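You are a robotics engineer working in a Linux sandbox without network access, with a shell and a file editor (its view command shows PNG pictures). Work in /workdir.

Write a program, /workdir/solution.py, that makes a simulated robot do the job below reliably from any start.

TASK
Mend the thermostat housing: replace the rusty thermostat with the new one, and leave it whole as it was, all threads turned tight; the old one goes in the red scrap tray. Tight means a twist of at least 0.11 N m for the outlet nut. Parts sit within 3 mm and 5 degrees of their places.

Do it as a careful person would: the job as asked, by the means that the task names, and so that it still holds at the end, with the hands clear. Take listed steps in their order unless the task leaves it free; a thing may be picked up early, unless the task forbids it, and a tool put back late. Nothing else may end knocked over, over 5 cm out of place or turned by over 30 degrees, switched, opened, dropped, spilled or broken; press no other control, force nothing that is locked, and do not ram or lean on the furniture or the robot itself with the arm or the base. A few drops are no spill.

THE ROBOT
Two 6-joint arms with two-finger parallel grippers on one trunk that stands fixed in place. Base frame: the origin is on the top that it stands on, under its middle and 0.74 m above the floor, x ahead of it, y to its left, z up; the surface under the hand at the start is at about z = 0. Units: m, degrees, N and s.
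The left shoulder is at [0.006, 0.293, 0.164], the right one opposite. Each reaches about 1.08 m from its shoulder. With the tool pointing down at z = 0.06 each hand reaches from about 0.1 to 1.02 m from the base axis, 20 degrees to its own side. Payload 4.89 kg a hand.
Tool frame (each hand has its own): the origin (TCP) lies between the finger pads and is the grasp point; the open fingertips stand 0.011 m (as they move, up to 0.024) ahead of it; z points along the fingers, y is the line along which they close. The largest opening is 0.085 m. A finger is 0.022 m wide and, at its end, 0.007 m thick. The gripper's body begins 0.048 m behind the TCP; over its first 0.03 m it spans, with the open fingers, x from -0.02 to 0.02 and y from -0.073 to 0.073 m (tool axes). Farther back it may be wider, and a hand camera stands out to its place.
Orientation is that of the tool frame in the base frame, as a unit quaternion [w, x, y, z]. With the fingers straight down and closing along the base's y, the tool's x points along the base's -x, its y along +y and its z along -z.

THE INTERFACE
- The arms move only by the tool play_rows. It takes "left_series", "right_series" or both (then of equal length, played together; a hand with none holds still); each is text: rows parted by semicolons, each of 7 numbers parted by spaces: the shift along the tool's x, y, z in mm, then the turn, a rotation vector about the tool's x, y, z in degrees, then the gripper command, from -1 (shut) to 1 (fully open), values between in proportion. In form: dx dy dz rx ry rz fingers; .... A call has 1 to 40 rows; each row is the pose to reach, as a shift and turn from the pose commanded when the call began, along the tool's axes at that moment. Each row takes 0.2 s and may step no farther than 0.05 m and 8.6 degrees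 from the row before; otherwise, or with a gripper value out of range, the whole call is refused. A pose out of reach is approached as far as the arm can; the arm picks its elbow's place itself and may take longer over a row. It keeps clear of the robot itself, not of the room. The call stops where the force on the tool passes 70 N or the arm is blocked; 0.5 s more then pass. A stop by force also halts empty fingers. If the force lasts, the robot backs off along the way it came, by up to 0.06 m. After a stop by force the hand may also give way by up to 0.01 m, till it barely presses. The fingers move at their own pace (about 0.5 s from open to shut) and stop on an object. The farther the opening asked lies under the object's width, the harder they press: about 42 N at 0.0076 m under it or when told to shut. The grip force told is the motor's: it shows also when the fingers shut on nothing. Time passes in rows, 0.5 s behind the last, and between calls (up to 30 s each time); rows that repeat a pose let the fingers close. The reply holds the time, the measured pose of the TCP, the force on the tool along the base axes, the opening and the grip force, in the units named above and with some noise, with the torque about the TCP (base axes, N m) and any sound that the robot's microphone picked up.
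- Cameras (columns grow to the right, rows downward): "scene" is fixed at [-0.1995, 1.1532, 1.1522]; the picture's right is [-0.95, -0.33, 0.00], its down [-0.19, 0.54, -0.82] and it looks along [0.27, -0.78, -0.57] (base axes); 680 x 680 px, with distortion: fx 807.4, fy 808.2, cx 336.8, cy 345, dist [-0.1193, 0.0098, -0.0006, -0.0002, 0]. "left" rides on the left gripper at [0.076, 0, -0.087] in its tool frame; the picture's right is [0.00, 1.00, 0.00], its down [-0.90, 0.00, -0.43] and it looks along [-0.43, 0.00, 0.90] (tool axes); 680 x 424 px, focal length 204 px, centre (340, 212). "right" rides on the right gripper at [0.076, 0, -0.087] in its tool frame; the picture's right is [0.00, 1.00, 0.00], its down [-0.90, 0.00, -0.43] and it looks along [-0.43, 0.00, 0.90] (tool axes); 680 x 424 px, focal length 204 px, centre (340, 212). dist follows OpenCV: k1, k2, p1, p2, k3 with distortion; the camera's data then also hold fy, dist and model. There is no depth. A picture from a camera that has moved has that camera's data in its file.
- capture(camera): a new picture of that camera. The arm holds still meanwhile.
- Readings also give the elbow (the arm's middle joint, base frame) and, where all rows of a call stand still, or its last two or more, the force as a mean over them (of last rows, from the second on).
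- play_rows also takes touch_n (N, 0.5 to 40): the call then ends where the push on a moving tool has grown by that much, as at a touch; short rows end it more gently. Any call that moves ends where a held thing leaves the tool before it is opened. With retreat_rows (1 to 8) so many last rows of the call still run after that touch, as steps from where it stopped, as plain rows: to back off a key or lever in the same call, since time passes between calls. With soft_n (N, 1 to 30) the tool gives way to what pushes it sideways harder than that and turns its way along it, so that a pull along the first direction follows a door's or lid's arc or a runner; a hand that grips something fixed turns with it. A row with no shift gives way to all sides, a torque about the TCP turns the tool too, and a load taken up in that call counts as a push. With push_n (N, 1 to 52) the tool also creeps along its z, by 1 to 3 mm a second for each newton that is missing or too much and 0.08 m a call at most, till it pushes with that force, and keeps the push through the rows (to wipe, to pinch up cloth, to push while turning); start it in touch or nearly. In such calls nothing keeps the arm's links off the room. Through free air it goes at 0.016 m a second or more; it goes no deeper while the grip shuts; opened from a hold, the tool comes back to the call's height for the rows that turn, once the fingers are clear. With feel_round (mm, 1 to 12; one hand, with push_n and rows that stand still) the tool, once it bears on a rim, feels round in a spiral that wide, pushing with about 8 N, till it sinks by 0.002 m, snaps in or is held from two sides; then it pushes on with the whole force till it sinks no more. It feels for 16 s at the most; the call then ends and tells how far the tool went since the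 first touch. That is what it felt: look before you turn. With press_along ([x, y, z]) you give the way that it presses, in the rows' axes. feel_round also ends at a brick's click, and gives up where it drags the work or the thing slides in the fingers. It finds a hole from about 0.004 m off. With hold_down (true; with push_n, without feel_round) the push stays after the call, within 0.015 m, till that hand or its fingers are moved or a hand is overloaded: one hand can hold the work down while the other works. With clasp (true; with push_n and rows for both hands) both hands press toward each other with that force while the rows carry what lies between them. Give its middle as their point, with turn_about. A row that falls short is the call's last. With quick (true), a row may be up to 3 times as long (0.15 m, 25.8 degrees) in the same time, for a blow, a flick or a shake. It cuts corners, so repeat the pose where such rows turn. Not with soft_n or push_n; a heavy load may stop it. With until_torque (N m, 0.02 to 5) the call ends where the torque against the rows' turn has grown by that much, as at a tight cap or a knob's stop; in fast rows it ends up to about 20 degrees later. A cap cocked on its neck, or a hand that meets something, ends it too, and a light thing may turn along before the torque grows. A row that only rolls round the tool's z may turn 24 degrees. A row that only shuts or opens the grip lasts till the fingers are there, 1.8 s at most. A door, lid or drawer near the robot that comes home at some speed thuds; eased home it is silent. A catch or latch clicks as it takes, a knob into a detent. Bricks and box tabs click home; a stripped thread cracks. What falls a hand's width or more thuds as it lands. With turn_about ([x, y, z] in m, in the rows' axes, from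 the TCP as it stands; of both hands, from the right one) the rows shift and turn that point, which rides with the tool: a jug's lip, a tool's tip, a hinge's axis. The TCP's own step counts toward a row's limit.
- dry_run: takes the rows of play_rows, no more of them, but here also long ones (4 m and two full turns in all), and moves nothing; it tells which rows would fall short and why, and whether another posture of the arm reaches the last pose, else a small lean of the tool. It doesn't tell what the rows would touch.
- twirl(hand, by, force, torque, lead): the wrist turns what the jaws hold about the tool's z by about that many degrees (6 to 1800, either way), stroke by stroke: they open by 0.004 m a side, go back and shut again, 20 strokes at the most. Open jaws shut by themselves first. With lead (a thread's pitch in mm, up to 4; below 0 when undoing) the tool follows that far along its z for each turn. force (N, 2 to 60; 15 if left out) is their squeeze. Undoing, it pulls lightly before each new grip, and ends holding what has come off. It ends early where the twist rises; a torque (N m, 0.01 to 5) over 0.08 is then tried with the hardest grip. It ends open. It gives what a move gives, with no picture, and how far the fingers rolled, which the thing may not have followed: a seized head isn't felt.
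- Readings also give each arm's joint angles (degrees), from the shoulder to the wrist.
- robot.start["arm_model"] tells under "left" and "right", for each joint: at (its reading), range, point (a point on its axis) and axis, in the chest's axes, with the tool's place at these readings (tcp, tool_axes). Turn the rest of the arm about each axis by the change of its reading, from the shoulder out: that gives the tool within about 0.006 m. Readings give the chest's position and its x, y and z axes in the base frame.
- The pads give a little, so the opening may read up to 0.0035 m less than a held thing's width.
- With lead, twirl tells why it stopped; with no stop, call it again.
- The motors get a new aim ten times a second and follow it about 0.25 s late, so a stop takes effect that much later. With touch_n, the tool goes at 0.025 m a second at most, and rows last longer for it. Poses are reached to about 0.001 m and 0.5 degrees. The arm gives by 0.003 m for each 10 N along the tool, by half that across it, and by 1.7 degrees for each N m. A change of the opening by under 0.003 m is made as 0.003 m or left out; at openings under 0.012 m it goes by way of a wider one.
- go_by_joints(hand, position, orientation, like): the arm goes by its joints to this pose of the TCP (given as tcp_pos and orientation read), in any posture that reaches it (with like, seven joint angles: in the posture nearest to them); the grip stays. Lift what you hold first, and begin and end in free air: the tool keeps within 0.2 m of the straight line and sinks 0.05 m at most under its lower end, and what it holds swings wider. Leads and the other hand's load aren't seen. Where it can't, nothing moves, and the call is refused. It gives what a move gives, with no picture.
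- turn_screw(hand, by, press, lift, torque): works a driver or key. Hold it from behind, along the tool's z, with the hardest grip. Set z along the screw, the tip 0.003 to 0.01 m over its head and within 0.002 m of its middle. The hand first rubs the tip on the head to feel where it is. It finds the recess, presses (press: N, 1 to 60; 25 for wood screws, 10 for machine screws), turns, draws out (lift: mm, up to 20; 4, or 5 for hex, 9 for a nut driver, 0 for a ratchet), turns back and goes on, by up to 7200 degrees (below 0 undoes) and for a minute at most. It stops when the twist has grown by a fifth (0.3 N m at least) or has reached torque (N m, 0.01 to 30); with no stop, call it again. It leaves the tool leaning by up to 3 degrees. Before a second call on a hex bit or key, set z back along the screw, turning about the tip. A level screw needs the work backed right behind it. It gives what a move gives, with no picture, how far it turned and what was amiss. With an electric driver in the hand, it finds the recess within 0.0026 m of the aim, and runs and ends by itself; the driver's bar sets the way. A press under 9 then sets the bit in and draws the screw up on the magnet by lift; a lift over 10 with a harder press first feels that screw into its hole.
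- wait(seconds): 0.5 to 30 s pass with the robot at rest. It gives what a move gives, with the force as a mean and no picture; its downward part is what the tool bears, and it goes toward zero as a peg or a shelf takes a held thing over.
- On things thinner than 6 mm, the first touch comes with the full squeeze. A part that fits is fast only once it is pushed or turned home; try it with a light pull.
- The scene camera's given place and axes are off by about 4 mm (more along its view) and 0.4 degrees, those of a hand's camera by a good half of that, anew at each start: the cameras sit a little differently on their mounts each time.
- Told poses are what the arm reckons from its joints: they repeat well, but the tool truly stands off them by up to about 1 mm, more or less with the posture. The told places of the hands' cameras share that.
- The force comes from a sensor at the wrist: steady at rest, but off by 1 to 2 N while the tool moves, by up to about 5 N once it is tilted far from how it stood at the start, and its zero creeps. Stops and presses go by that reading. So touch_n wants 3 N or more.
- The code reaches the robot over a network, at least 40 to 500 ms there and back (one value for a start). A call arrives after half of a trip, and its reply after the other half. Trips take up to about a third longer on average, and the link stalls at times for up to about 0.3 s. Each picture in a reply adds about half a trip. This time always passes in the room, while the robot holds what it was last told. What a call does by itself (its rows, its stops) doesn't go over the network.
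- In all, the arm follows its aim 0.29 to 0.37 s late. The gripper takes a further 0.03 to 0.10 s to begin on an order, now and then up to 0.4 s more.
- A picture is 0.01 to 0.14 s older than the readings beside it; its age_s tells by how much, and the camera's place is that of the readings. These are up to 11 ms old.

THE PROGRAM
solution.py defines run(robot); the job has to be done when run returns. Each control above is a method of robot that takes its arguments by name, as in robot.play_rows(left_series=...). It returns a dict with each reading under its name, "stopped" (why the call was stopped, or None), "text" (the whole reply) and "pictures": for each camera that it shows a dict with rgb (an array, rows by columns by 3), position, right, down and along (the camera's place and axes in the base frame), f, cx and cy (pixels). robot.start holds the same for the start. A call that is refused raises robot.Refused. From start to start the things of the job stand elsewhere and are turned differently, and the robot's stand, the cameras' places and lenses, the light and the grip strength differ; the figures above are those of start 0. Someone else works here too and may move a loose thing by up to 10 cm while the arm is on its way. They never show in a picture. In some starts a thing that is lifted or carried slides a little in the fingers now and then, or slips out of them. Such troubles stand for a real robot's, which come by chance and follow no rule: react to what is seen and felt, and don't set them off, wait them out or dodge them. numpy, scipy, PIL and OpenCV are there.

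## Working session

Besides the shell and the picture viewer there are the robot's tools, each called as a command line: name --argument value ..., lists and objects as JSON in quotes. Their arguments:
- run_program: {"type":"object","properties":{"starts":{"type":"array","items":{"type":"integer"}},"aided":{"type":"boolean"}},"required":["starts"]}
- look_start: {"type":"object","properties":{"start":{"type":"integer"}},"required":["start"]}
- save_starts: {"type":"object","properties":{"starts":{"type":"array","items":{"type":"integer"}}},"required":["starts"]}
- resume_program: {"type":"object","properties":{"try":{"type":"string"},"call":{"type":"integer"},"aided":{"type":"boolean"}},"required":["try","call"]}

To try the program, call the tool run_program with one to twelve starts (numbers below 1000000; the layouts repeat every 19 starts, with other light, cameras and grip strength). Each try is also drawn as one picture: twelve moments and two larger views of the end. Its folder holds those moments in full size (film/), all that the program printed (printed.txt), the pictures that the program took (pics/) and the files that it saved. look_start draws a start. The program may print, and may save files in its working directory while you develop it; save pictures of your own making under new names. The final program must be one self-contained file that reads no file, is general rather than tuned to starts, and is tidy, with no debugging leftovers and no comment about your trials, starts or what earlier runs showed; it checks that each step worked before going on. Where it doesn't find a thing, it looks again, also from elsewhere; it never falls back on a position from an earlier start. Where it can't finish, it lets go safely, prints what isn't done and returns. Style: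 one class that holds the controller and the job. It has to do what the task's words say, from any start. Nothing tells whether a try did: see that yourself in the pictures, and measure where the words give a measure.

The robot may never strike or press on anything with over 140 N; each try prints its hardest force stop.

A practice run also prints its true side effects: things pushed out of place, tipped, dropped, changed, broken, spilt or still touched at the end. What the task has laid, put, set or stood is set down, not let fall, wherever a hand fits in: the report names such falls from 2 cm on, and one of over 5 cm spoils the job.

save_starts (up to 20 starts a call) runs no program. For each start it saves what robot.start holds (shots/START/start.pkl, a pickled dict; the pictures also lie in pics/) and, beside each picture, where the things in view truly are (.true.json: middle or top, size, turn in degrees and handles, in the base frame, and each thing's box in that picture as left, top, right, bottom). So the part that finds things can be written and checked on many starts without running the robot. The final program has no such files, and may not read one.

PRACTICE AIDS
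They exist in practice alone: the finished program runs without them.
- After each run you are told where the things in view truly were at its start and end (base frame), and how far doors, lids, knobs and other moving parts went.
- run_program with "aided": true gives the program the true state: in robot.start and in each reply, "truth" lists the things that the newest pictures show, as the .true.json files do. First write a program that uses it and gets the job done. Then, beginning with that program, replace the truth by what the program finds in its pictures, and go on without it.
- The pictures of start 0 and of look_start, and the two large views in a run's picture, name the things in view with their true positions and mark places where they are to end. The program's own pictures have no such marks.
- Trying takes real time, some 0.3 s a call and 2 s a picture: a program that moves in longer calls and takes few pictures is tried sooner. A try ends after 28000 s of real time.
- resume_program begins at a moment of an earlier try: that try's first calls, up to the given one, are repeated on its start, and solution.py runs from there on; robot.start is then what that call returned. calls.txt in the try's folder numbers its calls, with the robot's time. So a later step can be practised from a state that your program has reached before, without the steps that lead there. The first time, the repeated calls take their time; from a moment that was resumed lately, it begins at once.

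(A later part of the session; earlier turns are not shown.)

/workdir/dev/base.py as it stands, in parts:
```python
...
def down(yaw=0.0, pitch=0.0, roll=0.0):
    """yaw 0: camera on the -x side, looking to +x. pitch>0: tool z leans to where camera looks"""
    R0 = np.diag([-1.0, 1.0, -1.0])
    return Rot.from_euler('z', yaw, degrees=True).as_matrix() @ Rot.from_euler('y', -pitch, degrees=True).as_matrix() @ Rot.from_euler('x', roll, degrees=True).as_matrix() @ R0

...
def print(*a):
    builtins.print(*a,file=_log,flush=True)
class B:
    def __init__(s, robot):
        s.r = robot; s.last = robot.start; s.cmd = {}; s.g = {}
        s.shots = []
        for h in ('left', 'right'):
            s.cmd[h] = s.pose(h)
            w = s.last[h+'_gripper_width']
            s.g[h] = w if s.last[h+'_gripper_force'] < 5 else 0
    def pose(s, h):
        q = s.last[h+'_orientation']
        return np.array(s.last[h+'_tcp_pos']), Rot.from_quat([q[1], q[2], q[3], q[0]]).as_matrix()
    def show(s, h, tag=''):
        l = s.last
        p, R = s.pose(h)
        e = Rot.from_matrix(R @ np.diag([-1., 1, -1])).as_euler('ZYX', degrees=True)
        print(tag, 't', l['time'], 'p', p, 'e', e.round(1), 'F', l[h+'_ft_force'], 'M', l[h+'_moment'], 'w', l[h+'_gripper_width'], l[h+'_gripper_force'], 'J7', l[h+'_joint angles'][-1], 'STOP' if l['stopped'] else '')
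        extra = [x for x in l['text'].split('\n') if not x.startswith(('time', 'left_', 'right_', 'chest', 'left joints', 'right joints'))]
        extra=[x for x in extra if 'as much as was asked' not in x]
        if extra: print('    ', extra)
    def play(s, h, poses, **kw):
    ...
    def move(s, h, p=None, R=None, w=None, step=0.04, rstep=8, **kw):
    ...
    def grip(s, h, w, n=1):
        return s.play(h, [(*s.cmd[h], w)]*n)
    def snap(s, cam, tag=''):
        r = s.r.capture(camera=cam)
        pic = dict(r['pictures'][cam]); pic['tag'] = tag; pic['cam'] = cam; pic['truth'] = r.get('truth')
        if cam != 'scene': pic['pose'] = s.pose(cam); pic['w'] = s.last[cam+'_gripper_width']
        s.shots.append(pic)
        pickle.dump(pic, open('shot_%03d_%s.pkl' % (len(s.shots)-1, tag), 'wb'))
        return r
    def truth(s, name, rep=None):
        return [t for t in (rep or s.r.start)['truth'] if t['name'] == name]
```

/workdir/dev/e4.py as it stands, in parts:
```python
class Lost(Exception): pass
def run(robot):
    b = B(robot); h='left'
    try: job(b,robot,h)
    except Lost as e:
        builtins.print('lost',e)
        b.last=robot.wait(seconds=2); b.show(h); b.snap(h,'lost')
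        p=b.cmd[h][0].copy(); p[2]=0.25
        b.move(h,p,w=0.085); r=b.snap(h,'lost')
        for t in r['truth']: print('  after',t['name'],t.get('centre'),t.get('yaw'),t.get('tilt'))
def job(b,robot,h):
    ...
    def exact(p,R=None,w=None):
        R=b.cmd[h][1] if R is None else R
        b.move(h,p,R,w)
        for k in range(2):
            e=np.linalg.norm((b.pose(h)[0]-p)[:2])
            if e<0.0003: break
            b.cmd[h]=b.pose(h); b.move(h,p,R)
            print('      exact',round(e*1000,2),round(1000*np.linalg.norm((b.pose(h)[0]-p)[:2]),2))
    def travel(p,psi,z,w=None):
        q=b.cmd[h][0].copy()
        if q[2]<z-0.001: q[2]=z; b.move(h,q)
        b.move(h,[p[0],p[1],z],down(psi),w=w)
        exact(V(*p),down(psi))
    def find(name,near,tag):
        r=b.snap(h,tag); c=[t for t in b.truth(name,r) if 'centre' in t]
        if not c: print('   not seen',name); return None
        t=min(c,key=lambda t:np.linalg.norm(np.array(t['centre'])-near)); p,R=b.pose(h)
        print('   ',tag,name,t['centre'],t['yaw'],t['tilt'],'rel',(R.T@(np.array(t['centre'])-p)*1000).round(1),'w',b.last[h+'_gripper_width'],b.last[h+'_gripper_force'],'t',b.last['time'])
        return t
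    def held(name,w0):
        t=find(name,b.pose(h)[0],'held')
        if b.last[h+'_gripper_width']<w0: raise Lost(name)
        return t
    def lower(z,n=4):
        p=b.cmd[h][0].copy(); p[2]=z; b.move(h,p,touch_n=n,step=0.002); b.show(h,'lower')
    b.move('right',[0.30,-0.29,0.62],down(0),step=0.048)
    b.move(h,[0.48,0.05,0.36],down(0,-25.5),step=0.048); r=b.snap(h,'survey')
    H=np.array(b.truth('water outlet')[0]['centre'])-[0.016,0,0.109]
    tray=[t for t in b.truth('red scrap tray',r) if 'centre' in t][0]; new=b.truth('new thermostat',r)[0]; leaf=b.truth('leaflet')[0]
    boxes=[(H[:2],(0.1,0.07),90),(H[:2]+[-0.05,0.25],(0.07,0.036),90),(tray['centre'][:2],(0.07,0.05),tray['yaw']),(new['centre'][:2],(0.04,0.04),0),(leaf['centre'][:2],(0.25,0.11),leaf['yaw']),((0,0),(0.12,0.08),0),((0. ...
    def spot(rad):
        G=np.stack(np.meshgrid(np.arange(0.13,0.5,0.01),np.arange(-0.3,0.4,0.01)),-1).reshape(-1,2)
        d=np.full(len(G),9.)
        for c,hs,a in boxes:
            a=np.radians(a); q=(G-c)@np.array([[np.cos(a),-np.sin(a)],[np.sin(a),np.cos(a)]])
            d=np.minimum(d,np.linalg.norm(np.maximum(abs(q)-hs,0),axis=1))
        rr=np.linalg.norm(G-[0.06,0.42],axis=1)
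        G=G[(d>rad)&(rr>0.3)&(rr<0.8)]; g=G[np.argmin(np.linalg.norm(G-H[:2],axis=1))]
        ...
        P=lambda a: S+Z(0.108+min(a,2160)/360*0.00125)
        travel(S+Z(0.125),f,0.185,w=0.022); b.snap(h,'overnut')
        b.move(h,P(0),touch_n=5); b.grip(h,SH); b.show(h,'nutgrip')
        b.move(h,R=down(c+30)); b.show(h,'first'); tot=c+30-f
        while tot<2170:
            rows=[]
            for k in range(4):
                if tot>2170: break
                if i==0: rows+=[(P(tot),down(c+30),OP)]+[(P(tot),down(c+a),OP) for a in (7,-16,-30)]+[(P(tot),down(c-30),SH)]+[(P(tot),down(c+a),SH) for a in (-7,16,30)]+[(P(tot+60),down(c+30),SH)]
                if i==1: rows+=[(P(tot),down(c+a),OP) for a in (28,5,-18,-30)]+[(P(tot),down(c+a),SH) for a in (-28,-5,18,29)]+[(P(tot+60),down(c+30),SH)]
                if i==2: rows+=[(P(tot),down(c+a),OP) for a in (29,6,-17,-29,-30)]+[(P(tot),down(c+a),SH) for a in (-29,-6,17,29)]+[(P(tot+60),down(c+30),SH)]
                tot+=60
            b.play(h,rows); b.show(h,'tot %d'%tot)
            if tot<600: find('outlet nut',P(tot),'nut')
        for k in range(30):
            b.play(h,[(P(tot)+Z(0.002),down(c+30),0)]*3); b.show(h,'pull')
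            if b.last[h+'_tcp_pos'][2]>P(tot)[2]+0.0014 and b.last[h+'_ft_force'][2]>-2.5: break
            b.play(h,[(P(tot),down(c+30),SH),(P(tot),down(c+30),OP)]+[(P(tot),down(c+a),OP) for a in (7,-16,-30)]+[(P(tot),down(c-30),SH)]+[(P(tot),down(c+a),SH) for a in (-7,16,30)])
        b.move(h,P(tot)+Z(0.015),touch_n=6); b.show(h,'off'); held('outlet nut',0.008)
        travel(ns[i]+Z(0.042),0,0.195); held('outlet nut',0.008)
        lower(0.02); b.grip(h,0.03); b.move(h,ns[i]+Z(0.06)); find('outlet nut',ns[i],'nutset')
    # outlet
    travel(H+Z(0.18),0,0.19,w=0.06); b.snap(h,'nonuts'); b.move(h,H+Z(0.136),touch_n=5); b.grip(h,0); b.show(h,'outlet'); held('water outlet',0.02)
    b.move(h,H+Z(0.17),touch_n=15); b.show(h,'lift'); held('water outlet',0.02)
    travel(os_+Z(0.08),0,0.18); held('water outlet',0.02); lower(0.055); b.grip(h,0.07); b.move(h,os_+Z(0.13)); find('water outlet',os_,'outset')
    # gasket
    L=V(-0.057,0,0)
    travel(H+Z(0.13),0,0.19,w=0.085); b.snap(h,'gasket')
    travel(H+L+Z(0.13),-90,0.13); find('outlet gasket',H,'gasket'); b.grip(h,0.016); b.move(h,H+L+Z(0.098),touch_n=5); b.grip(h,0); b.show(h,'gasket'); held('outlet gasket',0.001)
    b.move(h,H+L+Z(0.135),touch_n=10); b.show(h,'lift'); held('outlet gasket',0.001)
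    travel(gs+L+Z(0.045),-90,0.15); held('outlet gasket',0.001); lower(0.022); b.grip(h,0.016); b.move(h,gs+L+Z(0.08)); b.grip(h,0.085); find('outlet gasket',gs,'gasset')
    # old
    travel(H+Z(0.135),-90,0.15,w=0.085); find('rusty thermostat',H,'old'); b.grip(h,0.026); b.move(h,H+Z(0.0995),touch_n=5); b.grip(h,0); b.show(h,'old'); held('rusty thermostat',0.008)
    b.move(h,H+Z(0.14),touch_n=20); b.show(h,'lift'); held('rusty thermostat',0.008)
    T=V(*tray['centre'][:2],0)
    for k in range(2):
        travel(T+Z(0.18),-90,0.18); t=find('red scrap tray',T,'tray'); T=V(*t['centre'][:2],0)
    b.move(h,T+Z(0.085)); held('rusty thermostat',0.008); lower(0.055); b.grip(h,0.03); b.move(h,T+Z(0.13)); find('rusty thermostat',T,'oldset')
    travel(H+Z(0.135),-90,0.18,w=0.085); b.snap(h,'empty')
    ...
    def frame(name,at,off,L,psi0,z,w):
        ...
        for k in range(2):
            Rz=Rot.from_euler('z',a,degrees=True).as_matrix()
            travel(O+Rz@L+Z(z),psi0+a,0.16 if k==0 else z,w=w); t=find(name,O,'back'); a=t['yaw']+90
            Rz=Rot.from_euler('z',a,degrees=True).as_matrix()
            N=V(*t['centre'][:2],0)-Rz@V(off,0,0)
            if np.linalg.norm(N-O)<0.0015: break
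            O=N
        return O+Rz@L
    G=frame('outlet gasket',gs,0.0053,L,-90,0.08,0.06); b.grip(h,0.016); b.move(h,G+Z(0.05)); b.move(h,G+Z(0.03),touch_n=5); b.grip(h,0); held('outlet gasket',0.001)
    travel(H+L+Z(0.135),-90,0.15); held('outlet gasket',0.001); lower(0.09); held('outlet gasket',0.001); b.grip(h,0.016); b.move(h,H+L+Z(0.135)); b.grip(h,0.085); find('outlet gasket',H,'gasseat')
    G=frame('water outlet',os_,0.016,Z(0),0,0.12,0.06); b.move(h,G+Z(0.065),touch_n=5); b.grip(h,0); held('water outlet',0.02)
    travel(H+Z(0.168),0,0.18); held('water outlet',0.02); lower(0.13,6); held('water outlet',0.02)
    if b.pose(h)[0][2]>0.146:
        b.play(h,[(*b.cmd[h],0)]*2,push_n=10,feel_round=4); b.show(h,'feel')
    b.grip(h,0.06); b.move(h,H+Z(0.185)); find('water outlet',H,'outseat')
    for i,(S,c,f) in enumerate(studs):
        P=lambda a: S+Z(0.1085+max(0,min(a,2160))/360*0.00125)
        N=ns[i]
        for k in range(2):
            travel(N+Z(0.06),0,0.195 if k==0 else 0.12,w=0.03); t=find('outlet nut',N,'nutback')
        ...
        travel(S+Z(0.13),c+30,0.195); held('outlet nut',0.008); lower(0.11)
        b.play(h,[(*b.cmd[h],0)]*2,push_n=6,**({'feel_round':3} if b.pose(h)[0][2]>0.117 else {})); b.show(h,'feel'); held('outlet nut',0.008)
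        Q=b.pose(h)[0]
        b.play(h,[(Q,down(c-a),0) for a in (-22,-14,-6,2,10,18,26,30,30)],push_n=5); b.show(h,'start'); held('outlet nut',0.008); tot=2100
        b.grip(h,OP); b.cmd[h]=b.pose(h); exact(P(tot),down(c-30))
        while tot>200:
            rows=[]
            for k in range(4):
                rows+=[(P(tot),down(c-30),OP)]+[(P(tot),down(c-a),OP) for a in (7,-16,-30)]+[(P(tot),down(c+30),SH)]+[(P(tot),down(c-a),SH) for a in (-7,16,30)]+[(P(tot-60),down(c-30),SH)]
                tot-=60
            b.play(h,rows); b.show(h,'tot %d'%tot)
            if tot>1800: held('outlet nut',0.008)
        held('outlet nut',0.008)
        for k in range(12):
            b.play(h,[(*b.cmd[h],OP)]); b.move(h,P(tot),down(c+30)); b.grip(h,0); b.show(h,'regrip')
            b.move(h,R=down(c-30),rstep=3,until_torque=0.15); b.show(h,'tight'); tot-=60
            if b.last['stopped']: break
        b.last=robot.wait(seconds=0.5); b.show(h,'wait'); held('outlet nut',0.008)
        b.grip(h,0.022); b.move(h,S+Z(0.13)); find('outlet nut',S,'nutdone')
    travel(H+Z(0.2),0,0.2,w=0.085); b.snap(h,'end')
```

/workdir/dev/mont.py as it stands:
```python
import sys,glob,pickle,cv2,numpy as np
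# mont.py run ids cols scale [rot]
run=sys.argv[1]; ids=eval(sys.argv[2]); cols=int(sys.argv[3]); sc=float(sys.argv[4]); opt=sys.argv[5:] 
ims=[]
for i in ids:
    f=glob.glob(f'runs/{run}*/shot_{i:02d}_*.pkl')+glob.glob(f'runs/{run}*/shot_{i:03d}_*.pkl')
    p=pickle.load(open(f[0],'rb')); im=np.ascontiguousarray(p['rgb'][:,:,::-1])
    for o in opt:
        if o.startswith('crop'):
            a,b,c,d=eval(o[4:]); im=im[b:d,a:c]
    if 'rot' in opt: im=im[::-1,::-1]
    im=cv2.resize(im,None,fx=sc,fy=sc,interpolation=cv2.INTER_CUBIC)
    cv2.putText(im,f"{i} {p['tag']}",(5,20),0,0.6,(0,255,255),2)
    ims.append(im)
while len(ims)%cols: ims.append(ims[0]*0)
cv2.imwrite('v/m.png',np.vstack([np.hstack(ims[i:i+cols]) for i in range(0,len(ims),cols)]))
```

```bash
cd /workdir; grep -v "^tot" runs/009_start1/log.txt | cut -c1-150 | sed 's/ M \[.*\] w/ w/' | head -90; grep "^tot" runs/009_start1/log.txt | awk '{print $2,$4,$(NF-3),$(NF-2)}' | tr '\n' ';'; ls runs/009_start1/*.pkl | tail -12 | xargs -n1 basename | tr '\n' ' '
```

```text
spot [0.4 0.3]
spot [ 0.25 -0.06]
spot [0.44 0.12]
spot [0.21 0.12]
spot [0.44 0.07]
      exact 0.71 0.82
      exact 0.82 0.5
nutgrip t 26.4 p [0.3061 0.1729 0.108 ] e [-60.   -0.1   0.3] F [2.0, 2.5, -0.2] w 0.0127 16.8 J7 -37.4 
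first t 27.9 p [0.3061 0.1728 0.1081] e [-35.6  -0.2  -0.2] F [0.0, -0.4, -0.1] w 0.0132 17.1 J7 -13.2 
    nut outlet nut [0.306, 0.173, 0.087] 173.0 0 rel [ 0.6  0.  22. ] w 0.0132 16.3 t 38.7
    nut outlet nut [0.306, 0.173, 0.088] 53.0 0 rel [ 0.5 -0.  21.8] w 0.0132 16.7 t 49.9
pull t 128.4 p [0.3062 0.1728 0.1166] e [-35.6  -0.1   0. ] F [0.6, 0.3, -0.7] w 0.0127 16.5 J7 -13.2 
pull t 132.9 p [0.3061 0.1728 0.1166] e [-35.5  -0.1  -0.1] F [0.1, 0.3, -0.5] w 0.0127 16.4 J7 -13.1 
pull t 137.4 p [0.3063 0.1727 0.1171] e [-35.6  -0.3  -0. ] F [0.8, 0.6, -0.1] w 0.0127 16.3 J7 -13.1 
off t 138.6 p [0.3059 0.1729 0.1298] e [-35.6  -0.3  -0. ] F [0.8, 0.4, -0.8] w 0.0127 16.7 J7 -13.1 
    held outlet nut [0.305, 0.173, 0.108] 54.0 0 rel [ 0.9 -0.4 21.8] w 0.0127 16.7 t 138.6
      exact 0.7 0.73
      exact 0.73 0.6
    held outlet nut [0.44, 0.12, 0.021] 90.0 1 rel [ 0.4  0.1 21.9] w 0.0127 16.5 t 144.6
lower t 145.9 p [0.441 0.12  0.041] e [ 0.1  1.3 -0.1] F [4.2, -0.2, 0.2] w 0.0127 16.8 J7 22.0 STOP
    nutset outlet nut [0.438, 0.121, 0.006] 89.0 0 rel [ 0.6  1.5 55. ] w 0.0305 0.1 t 147.8
      exact 2.11 0.81
      exact 0.81 0.3
nutgrip t 155.8 p [0.386  0.1196 0.1085] e [ 0.1  0.1 -0.2] F [1.4, -4.2, 0.8] w 0.0127 17.4 J7 25.0 
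first t 157.3 p [0.386  0.1191 0.1086] e [30.3  0.4 -0. ] F [1.5, -4.5, 0.7] w 0.0132 16.8 J7 55.2 
    nut outlet nut [0.386, 0.12, 0.087] 179.0 0 rel [-0.8  0.9 22.3] w 0.0132 16.3 t 165.6
    nut outlet nut [0.386, 0.12, 0.088] 59.0 0 rel [-0.8  1.  21.9] w 0.0132 16.9 t 174.0
pull t 233.4 p [0.3857 0.119  0.1153] e [29.7  0.3 -0.3] F [3.1, -5.3, -5.2] w 0.0149 16.8 J7 54.6 
pull t 237.9 p [0.3853 0.1191 0.1171] e [30.2  0.3 -0.2] F [0.6, -5.1, 0.1] w 0.0149 17.0 J7 55.2 
off t 239.1 p [0.3861 0.1206 0.1301] e [30.3  0.2  0.1] F [-0.6, 0.8, -0.1] w 0.0149 16.9 J7 55.1 
    held outlet nut [0.387, 0.122, 0.108] -26.0 0 rel [-1.6  0.7 22.1] w 0.0149 16.9 t 239.1
      exact 0.54 0.45
      exact 0.45 0.54
    held outlet nut [0.211, 0.121, 0.021] -56.0 0 rel [-1.4  0.8 21.6] w 0.0149 17.1 t 245.1
lower t 247.7 p [0.2095 0.12   0.0277] e [ 0.1 -0.2 -0.1] F [0.6, 0.7, 0.8] w 0.0149 17.1 J7 40.1 STOP
    nutset outlet nut [0.211, 0.121, 0.006] -56.0 0 rel [-0.6  0.3 54.4] w 0.03 0.1 t 249.6
      exact 1.2 0.45
      exact 0.45 0.63
nutgrip t 258.9 p [0.307  0.067  0.1083] e [59.7 -0.4 -0.1] F [3.3, -2.2, 0.7] w 0.0132 16.2 J7 96.8 
first t 260.6 p [0.3066 0.067  0.1083] e [95.5 -0.3 -0. ] F [0.6, 0.1, 0.5] w 0.0132 16.6 J7 132.6 
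    nut outlet nut [0.306, 0.067, 0.087] -175.0 0 rel [-0.5  0.4 22.3] w 0.0127 16.6 t 269.2
    nut outlet nut [0.306, 0.067, 0.088] 65.0 0 rel [-0.7  0.6 22. ] w 0.0127 16.1 t 278.0
pull t 341.7 p [0.3062 0.0665 0.117 ] e [95.3 -0.1 -0.4] F [3.4, -2.3, -0.2] w 0.0127 16.2 J7 132.5 
off t 342.9 p [0.3057 0.067  0.1308] e [95.3 -0.2 -0.2] F [0.0, 0.4, -0.6] w 0.0127 16.3 J7 132.5 
    held outlet nut [0.305, 0.068, 0.108] -55.0 0 rel [-1.   0.7 22.8] w 0.0127 16.3 t 342.9
    held outlet nut [0.439, 0.07, 0.02] -150.0 1 rel [ 1.2 -0.  21.9] w 0.0127 16.5 t 348.6
lower t 351.2 p [0.4401 0.0698 0.0284] e [ 0.2 -0.1  0.3] F [0.3, -0.2, 1.5] w 0.0127 17.2 J7 28.0 STOP
    nutset outlet nut [0.439, 0.071, 0.006] -150.0 0 rel [ 1.3  0.6 54.4] w 0.0305 0.1 t 353.1
      exact 1.55 0.41
      exact 0.41 0.72
outlet t 362.9 p [0.3294 0.12   0.1361] e [-0.3 -0.  -0.2] F [-0.2, 0.7, 1.4] w 0.0335 22.4 J7 28.2 
    held water outlet [0.346, 0.121, 0.109] -90.0 0 rel [-16.6   1.2  27.1] w 0.0335 22.4 t 362.9
lift t 365.1 p [0.3294 0.1198 0.1697] e [-0.3  0.1 -0.2] F [0.6, -0.3, -1.9] w 0.0335 22.4 J7 28.2 
    held water outlet [0.346, 0.12, 0.143] -90.0 0 rel [-16.7   0.4  26.7] w 0.0335 22.4 t 365.1
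      exact 1.32 0.7
      exact 0.7 0.5
    held water outlet [0.267, -0.058, 0.053] -89.0 1 rel [-16.9   1.3  27. ] w 0.0335 22.6 t 370.7
lower t 373.0 p [ 0.2502 -0.0596  0.0682] e [ 0.2 -0.2  0.2] F [0.2, 0.8, -0.9] w 0.0335 22.6 J7 53.6 STOP
    outset water outlet [0.267, -0.059, 0.041] -89.0 0 rel [-16.5   0.1  88.9] w 0.0699 0.0 t 375.1
      exact 1.0 0.82
      exact 0.82 0.91
      exact 0.72 0.5
      exact 0.5 0.36
    gasket outlet gasket [0.257, -0.059, 0.009] -89.0 0 rel [-179.4  -16.2  120. ] w 0.0853 0.2 t 386.5
gasket t 391.0 p [0.2726 0.1201 0.0981] e [-90.    0.   -0.3] F [-0.1, 0.3, 0.3] w 0.0 18.4 J7 -56.8 
    held outlet gasket [0.257, -0.059, 0.009] -89.0 0 rel [-179.1  -15.1   89.2] w 0.0 18.4 t 391.0
 t 393.7 p [0.2726 0.1201 0.0981] e [-90.    0.   -0.3] F [-0.3, 0.7, 0.3] w 0.0 18.8 J7 -56.8 
  after new thermostat [0.208, 0.24, 0.026] -78.0 0
  after outlet gasket [0.257, -0.059, 0.009] -89.0 0
  after water outlet [0.267, -0.059, 0.041] -89.0 0
  after outlet nut [0.211, 0.121, 0.006] -56.0 0
  after outlet nut [0.438, 0.121, 0.006] 89.0 0
  after outlet nut [0.439, 0.071, 0.006] -150.0 0
  after rusty thermostat [0.33, 0.12, 0.063] -90.0 0
  after red scrap tray None -125.0 None
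  after thermostat stand [0.28, 0.37, 0.017] -90.0 0
  after leaflet [0.613, 0.229, 0.133] -93.0 0
  after red scrap tray [0.351, -0.182, 0.014] -125.0 0
264 38.7 0.0132 16.3;504 49.9 0.0132 16.7;744 61.2 0.0127 15.9;984 72.2 0.0127 16.3;1224 83.1 0.0132 16.2;1464 94.2 0.0132 16.2;1704 105.3 0.0127 16.3;1944 116.3 0.0127 16.4;2184 127.1 0.0127 16.2;270 165.6 0.0132 16.3;510 174.0 0.0132 16.9;750 182.4 0.0127 16.4;990 190.7 0.0132 15.9;1230 199.0 0.0127 16.2;1470 207.3 0.0132 16.6;1710 215.6 0.0127 16.8;1950 223.8 0.0127 16.5;2190 232.1 0.0149 17.0;275 269.2 0.0127 16.6;515 278.0 0.0127 16.1;755 286.8 0.0132 16.5;995 295.6 0.0127 15.9;1235 304.7 0.0127 16.5;1475 313.4 0.0127 17.0;1715 322.2 0.0127 16.3;1955 331.3 0.0127 16.2;2195 340.4 0.0132 16.6;shot_021_held.pkl shot_022_nutset.pkl shot_023_nonuts.pkl shot_024_held.pkl shot_025_held.pkl shot_026_held.pkl shot_027_outset.pkl shot_028_gasket.pkl shot_029_gasket.pkl shot_030_held.pkl shot_031_lost.pkl shot_032_lost.pkl 
```

```bash
cd /workdir; python3 dev/mont.py 009_start1 "[20,22,25,27,28,32]" 3 1.4 rot "crop(110,0,570,380)"; grep -A1 "^lift\|^outlet" runs/009_start2/log.txt | cut -c1-160
```

```text
outlet t 372.3 p [0.2793 0.1204 0.1365] e [-0.  -0.2  0.1] F [0.3, 0.0, 0.2] M [0.05, 0.02, 0.02] w 0.0335 30.0 J7 32.7 
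    held water outlet [0.296, 0.12, 0.109] -90.0 0 rel [-16.6  -0.5  27.6] w 0.0335 30.0 t 372.3
lift t 374.6 p [0.2793 0.1205 0.1701] e [ 0.  -0.2  0. ] F [-0.2, 0.0, -3.0] M [0.0, -0.04, 0.01] w 0.0335 30.1 J7 32.7 
    held water outlet [0.296, 0.12, 0.142] -90.0 0 rel [-16.6  -0.5  28.2] w 0.0335 30.1 t 374.6
```

View /workdir/v/m.png

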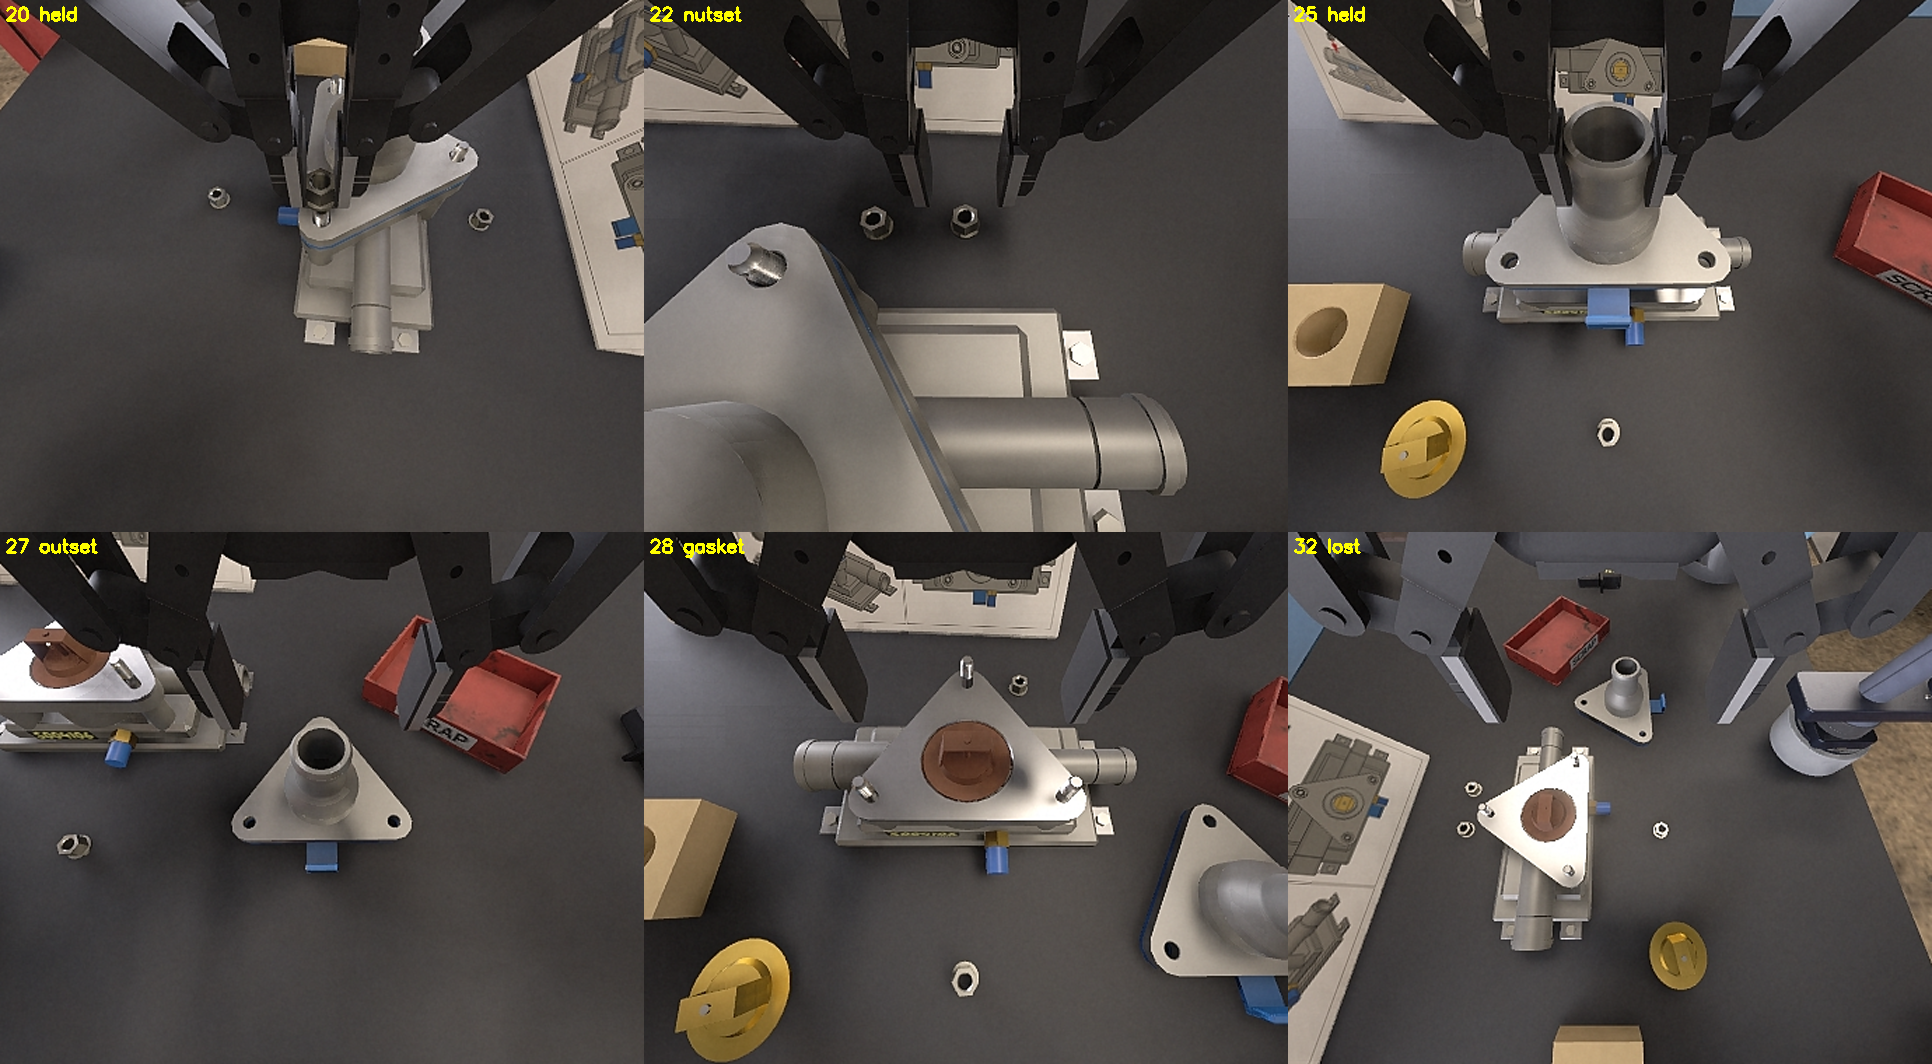

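```bash
cd /workdir; python3 - <<'EOF'
s=open('dev/base.py').read()
s=s.replace("""            s.cmd[h] = s.pose(h)
            if 'as much""","""            pm,Rm=s.pose(h); d=poses[-1][0]-p0
            if 'touch_n' in kw and np.linalg.norm(d)>1e-5 and 'as much as' in s.last['stopped']:
                d=d/np.linalg.norm(d); s.cmd[h]=(p0+d*((pm-p0)@d),R0)
            elif 'push_n' in kw and 'feel_round' not in kw:
                s.cmd[h]=(np.array([*poses[-1][0][:2],pm[2]-0.0003*s.last[h+'_ft_force'][2]]),poses[-1][1])
            elif 'until_torque' in kw:
                a=Rot.from_matrix(R0.T@Rm).as_rotvec()[2]; s.cmd[h]=(poses[-1][0],R0@Rot.from_rotvec([0,0,a]).as_matrix())
            else: s.cmd[h] = (pm,Rm)
            if 'as much""")
open('dev/base.py','w').write(s)
s=open('dev/e4.py').read()
s=s.replace("if e<0.0003: break","if e<0.0012: break")
s=s.replace("tray=[t for t in b.truth('red scrap tray',r) if 'centre' in t][0];","tray=b.truth('red scrap tray',r)[0]; tray['centre']=tray.get('centre',tray.get('top'));")
s=s.replace("c=[t for t in b.truth(name,r) if 'centre' in t]","c=[{'centre':t.get('top'),'tilt':0,**t} for t in b.truth(name,r)]")
s=s.replace("boxes=[(H[:2],(0.1,0.07),90),","boxes=[(H[:2]+[0.08,0],(0.07,0.07),90),(H[:2],(0.1,0.07),90),")
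s=s.replace("                if i==0: rows","                if 0: rows").replace("                if i==1: rows","                if 0: rows").replace("if i==2: rows","if 1: rows")
s=s.replace("if tot<600: find","if 0: find").replace("P(tot)[2]+0.0014 and b.last[h+'_ft_force'][2]>-2.5","P(tot)[2]+0.002 and b.last[h+'_ft_force'][2]>-2.5").replace("P(tot)+Z(0.002),down(c+30),0)","P(tot)+Z(0.003),down(c+30),0)")
s=s.replace("rows+=[(P(tot),down(c-30),OP)]+[(P(tot),down(c-a),OP) for a in (7,-16,-30)]+[(P(tot),down(c+30),SH)]+[(P(tot),down(c-a),SH) for a in (-7,16,30)]+[(P(tot-60),down(c-30),SH)]","rows+=[(P(tot),down(c-a),OP) for a in (29,6,-17,-29,-30)]+[(P(tot),down(c-a),SH) for a in (-29,-6,17,29)]+[(P(tot-60),down(c-30),SH)]")
L=s.split('\n'); out=[]
for l in L:
    if l.startswith("    travel(H+L+Z(0.13),-90,0.13)"):
        out.append("    t=find('outlet gasket',H,'gasket'); loose=t is not None and t['centre'][2]>0.05; builtins.print('loose',loose)")
    if l.startswith(("    travel(H+L+Z(0.13),-90,0.13)","    b.move(h,H+L+Z(0.135),touch_n=10)","    travel(gs+L","    G=frame('outlet gasket'","    travel(H+L+Z(0.135),-90,0.15)")):
        l='    if loose: '+l.strip()
    if l.startswith("    travel(H+Z(0.168)"): l=l.replace("held('water outlet',0.02); lower","held('water outlet',0.02); find('outlet gasket',H,'held'); lower")
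    out.append(l.replace("w=0.085); b.snap(h,'gasket')","w=0.085)"))
s='\n'.join(out)
open('dev/e4.py','w').write(s)
# resume variant
a=s.index("    b.move('right'"); c=s.index("    # gasket\n")
r=s[:a]+"""    H=V(0.33,0.12,0); tray={'centre':[0.351,-0.182,0]}; new={'centre':[0.208,0.24,0],'yaw':-78}; os_=V(0.25,-0.06,0); ns=[V(0.21,0.12,0)]
    studs=[(H+[-0.024,0.053,0],-65.6,-60)]; OP,SH=0.019,0.008
"""+s[c:]
open('dev/e4r.py','w').write(r)
EOF
cat dev/base.py dev/e4r.py > solution.py
```

```text
(no output)
```

resume_program --try "009_start1" --call 154 --aided true

```text
start 1: the program ran to its end; ended at 619 s after 128 calls; force stops 0; side effects: none; picture: runs/010_start1/film.png
truly, at the start (base frame, m): new thermostat middle [0.208, 0.24, 0.026], turned -78.0 degrees; outlet gasket middle [0.335, 0.12, 0.077], turned -90.0 degrees; water outlet middle [0.346, 0.12, 0.109], turned -90.0 degrees; outlet nut middle [0.386, 0.12, 0.086], turned -90.0 degrees; outlet nut middle [0.306, 0.173, 0.086], turned -90.0 degrees; outlet nut middle [0.306, 0.067, 0.086], turned -90.0 degrees; red scrap tray top [0.351, -0.182, 0.004], turned -125.0 degrees; leaflet middle [0.613, 0.229, 0.133], turned -93.0 degrees; thermostat stand middle [0.28, 0.37, 0.017], turned -90.0 degrees; red scrap tray middle [0.351, -0.182, 0.014], turned -125.0 degrees
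truly, at the end (base frame, m): outlet gasket middle [0.336, 0.12, 0.077], turned -89.0 degrees; water outlet middle [0.346, 0.121, 0.109], turned -89.0 degrees; outlet nut middle [0.306, 0.173, 0.086], turned -93.0 degrees; outlet nut middle [0.438, 0.121, 0.006], turned 89.0 degrees; outlet nut middle [0.439, 0.071, 0.006], turned -150.0 degrees; rusty thermostat middle [0.351, -0.182, 0.03], turned -90.0 degrees; red scrap tray top [0.351, -0.182, 0.004], turned -125.0 degrees; thermostat stand middle [0.28, 0.37, 0.017], turned -90.0 degrees; leaflet middle [0.613, 0.229, 0.133], turned -93.0 degrees; red scrap tray middle [0.351, -0.182, 0.014], turned -125.0 degrees
loose False
```

```bash
cd /workdir; cat runs/010_start1/log.txt | grep -v exact | sed 's/ e \[[^]]*\]//; s/ J7.*[0-9] / /; s/  */ /g' | cut -c1-190
```

```text
 gasket outlet gasket [0.257, -0.059, 0.009] -89.0 0 rel [ 73.8 -178.9 120.8] w 0.0853 0.0 t 399.5
 old rusty thermostat [0.33, 0.12, 0.063] -90.0 0 rel [ 0.1 -0.5 71.8] w 0.0853 0.1 t 404.3
old t 408.9 p [0.3306 0.1196 0.0998] F [-0.3, 0.2, 1.0] M [-0.02, -0.06, 0.02] w 0.0119 22.6 
 held rusty thermostat [0.33, 0.12, 0.063] -90.0 0 rel [ 0.3 -0.7 36.8] w 0.0119 22.6 t 408.9
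lift t 411.2 p [0.3303 0.1197 0.1402] F [0.2, 0.8, -0.4] M [-0.09, 0.02, 0.0] w 0.0119 22.9 
 held rusty thermostat [0.33, 0.12, 0.103] -90.0 0 rel [ 0.2 -0.4 37.2] w 0.0119 22.9 t 411.2
 tray red scrap tray [0.351, -0.182, 0.004] -125.0 0 rel [ -0.9 -0.2 175.9] w 0.0119 22.6 t 415.3
 tray red scrap tray [0.351, -0.182, 0.004] -125.0 0 rel [ -0.9 -0.2 175.8] w 0.0119 23.3 t 417.1
 held rusty thermostat [0.351, -0.182, 0.048] -90.0 0 rel [ 0.5 -0.7 36.9] w 0.0119 23.0 t 418.5
lower t 421.6 p [ 0.3517 -0.1819 0.0666] F [0.3, 0.5, 1.1] M [-0.02, 0.04, 0.02] w 0.0119 22.7 STOP
 oldset rusty thermostat [0.351, -0.182, 0.03] -90.0 0 rel [ 0.3 -1. 100.6] w 0.0305 0.0 t 423.7
 new new thermostat [0.208, 0.24, 0.026] -78.0 0 rel [-0.6 -0.6 83.6] w 0.05 0.0 t 437.1
 new new thermostat [0.208, 0.24, 0.026] -78.0 0 rel [-0.4 -1. 83.8] w 0.05 0.0 t 438.9
new t 443.7 p [0.2087 0.2398 0.0618] F [0.0, 0.6, 1.8] M [-0.05, 0.02, 0.05] w 0.0119 23.3 
 held new thermostat [0.208, 0.24, 0.026] -78.0 0 rel [ 0.4 -0.7 35.8] w 0.0119 23.3 t 443.7
 held new thermostat [0.33, 0.121, 0.108] -90.0 0 rel [ 1. -1. 36.7] w 0.0119 22.9 t 447.6
lower t 453.2 p [0.3313 0.1198 0.0998] F [-0.2, 1.2, 0.0] M [-0.17, -0.02, 0.03] w 0.0119 22.7 STOP
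 held new thermostat [0.331, 0.121, 0.064] -90.0 0 rel [ 1.2 -0.4 35.8] w 0.0119 22.7 t 453.2
 newset new thermostat [0.331, 0.12, 0.063] -90.0 0 rel [-0.4 0.3 72.1] w 0.0853 0.1 t 456.6
 back water outlet [0.267, -0.059, 0.041] -89.0 0 rel [-15.9 0.8 79.6] w 0.0599 0.1 t 461.7
 held water outlet [0.267, -0.059, 0.041] -89.0 0 rel [-15.7 1.1 25.8] w 0.0335 22.4 t 466.3
 held water outlet [0.346, 0.121, 0.142] -89.0 0 rel [-15.3 0.7 26.5] w 0.0335 22.5 t 470.2
 held outlet gasket [0.336, 0.121, 0.11] -89.0 0 rel [-5.3 0.7 58.5] w 0.0335 22.5 t 470.2
lower t 475.2 p [0.3305 0.1196 0.1348] F [0.5, 0.5, -1.4] M [-0.11, 0.08, 0.01] w 0.0335 22.2 STOP
 held water outlet [0.346, 0.121, 0.109] -89.0 0 rel [-15.3 1.5 25.9] w 0.0335 22.2 t 475.2
 outseat water outlet [0.346, 0.121, 0.109] -89.0 0 rel [-15.3 1.3 75.8] w 0.0599 0.0 t 477.4
 nutback outlet nut [0.211, 0.121, 0.006] -56.0 0 rel [-0.2 1. 53.7] w 0.03 0.0 t 481.3
 held outlet nut [0.211, 0.121, 0.006] -56.0 0 rel [ 0.1 1.1 21.8] w 0.0149 23.1 t 484.4
 held outlet nut [0.306, 0.174, 0.108] -91.0 0 rel [ 1.1 0.3 21.8] w 0.0149 23.2 t 488.9
lower t 491.5 p [0.3063 0.1727 0.1155] F [0.2, 0.4, 1.1] M [-0.08, -0.01, 0.0] w 0.0149 22.9 STOP
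feel t 492.6 p [0.3064 0.1728 0.1155] F [-3.3, -1.3, 6.9] M [-0.12, 0.11, 0.0] w 0.0149 22.8 
 held outlet nut [0.306, 0.173, 0.093] -89.0 0 rel [ 0.5 0.1 22.5] w 0.0149 22.8 t 492.6
start t 495.1 p [0.3066 0.1728 0.1152] F [-0.1, 0.4, 3.9] M [-0.03, 0.09, 0.02] w 0.0149 23.1 
 held outlet nut [0.306, 0.173, 0.093] -148.0 0 rel [ 0.2 -0.6 22.2] w 0.0149 23.1 t 495.1
tot 1860 t 505.8 p [0.3068 0.173 0.1148] F [0.9, 1.1, 0.3] M [-0.15, 0.03, 0.02] w 0.0127 16.1 
 held outlet nut [0.306, 0.173, 0.093] -5.0 0 rel [-0.1 -0.9 21.8] w 0.0127 16.1 t 505.8
tot 1620 t 514.5 p [0.3066 0.1726 0.1136] F [0.1, 1.1, 1.1] M [-0.14, -0.02, 0.02] w 0.0132 16.3 
tot 1380 t 523.2 p [0.3068 0.1727 0.1128] F [0.6, -0.1, 0.5] M [0.02, 0.06, -0.01] w 0.0143 18.4 
tot 1140 t 531.9 p [0.3067 0.1725 0.1122] F [-0.3, 0.0, 0.7] M [0.0, -0.03, 0.01] w 0.0149 17.3 
tot 900 t 540.6 p [0.3068 0.1727 0.1112] F [0.6, 0.8, 0.5] M [-0.11, 0.1, 0.02] w 0.0149 17.3 
tot 660 t 549.2 p [0.3067 0.1726 0.1107] F [0.5, 1.1, 0.8] M [-0.14, 0.07, 0.03] w 0.0149 17.6 
tot 420 t 557.9 p [0.3067 0.1726 0.1097] F [0.4, 0.6, 1.2] M [-0.06, 0.08, 0.01] w 0.0149 16.8 
tot 180 t 566.6 p [0.3067 0.1726 0.1088] F [0.3, 0.4, 0.8] M [-0.04, 0.07, 0.01] w 0.0132 16.5 
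 held outlet nut [0.306, 0.173, 0.087] 175.0 0 rel [ 0.3 -0.8 21.8] w 0.0132 16.5 t 566.6
regrip t 571.3 p [0.3062 0.1727 0.1097] F [0.4, 0.1, 0.8] M [-0.13, 0.13, 0.02] w 0.0132 22.9 
tight t 576.1 p [0.3066 0.1729 0.1095] F [0.4, 0.8, 1.2] M [-0.09, 0.06, 0.04] w 0.0132 22.4 
regrip t 580.5 p [0.3064 0.1727 0.1093] F [-0.5, -0.4, 0.2] M [-0.16, 0.1, 0.01] w 0.0132 22.5 
tight t 585.2 p [0.3066 0.1727 0.1091] F [0.1, 0.5, 1.1] M [-0.06, 0.02, 0.02] w 0.0132 23.0 
regrip t 589.6 p [0.3069 0.1726 0.1092] F [0.3, 0.1, 1.0] M [-0.12, 0.11, 0.03] w 0.0132 22.2 
tight t 594.5 p [0.3069 0.1726 0.109 ] F [0.4, 0.7, 0.1] M [-0.08, 0.04, 0.02] w 0.0132 23.0 
regrip t 598.9 p [0.3066 0.1727 0.1089] F [-0.6, -0.8, 0.8] M [-0.03, -0.01, 0.02] w 0.0127 22.6 
tight t 603.7 p [0.307 0.1729 0.1087] F [0.4, 1.0, 0.8] M [-0.12, 0.04, 0.03] w 0.0127 23.0 
regrip t 608.1 p [0.3065 0.1726 0.1085] F [-1.1, -0.3, 0.5] M [-0.19, -0.01, 0.01] w 0.0132 22.6 
ODD t 611.8 p [0.3065 0.1726 0.1084] F [0.0, 0.7, 0.7] M [-0.06, -0.01, -0.05] w 0.0132 23.0 STOP
 ['stopped in row 12 (left hand): the torque grew by the amount asked; the commanded pose is now the measured one']
tight t 611.8 p [0.3065 0.1726 0.1084] F [0.0, 0.7, 0.7] M [-0.06, -0.01, -0.05] w 0.0132 23.0 STOP
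 ['stopped in row 12 (left hand): the torque grew by the amount asked; the commanded pose is now the measured one']
wait t 612.8 p [0.3065 0.1726 0.1084] F [-0.5, 0.6, 1.3] M [0.0, -0.01, -0.02] w 0.0127 23.1 
 held outlet nut [0.306, 0.173, 0.086] -93.0 0 rel [ 0.6 -0.3 22.4] w 0.0127 23.1 t 612.8
 nutdone outlet nut [0.306, 0.173, 0.086] -93.0 0 rel [ 0.3 -0.1 44. ] w 0.0224 0.0 t 614.8
```

```bash
cd /workdir; python3 - <<'EOF'
s=open('dev/e4.py').read()
old="        b.last=robot.wait(seconds=0.5); b.show(h,'wait'); held('outlet nut',0.008)\n"
assert old in s
s=s.replace("b.grip(h,0); b.show(h,'regrip')","b.grip(h,0); b.show(h,'regrip'); m0=b.last[h+'_moment'][2]")
s=s.replace(old,"""        for k in range(14):
            p,R=b.cmd[h]; R=R@Rot.from_euler('z',1.5,degrees=True).as_matrix()
            b.play(h,[(p,R,0)]*3); b.show(h,'step')
            if m0-b.last[h+'_moment'][2]>(0.2,0.25,0.5)[i]: break
        held('outlet nut',0.008)
""")
open('dev/e4.py','w').write(s)
EOF
cat dev/base.py dev/e4.py > solution.py; python3 -m py_compile solution.py; grep -n "tray=" solution.py | cut -c1-200
```

```text
120:    tray=b.truth('red scrap tray',r)[0]; tray['centre']=tray.get('centre',tray.get('top')); new=b.truth('new thermostat',r)[0]; leaf=b.truth('leaflet')[0]
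```

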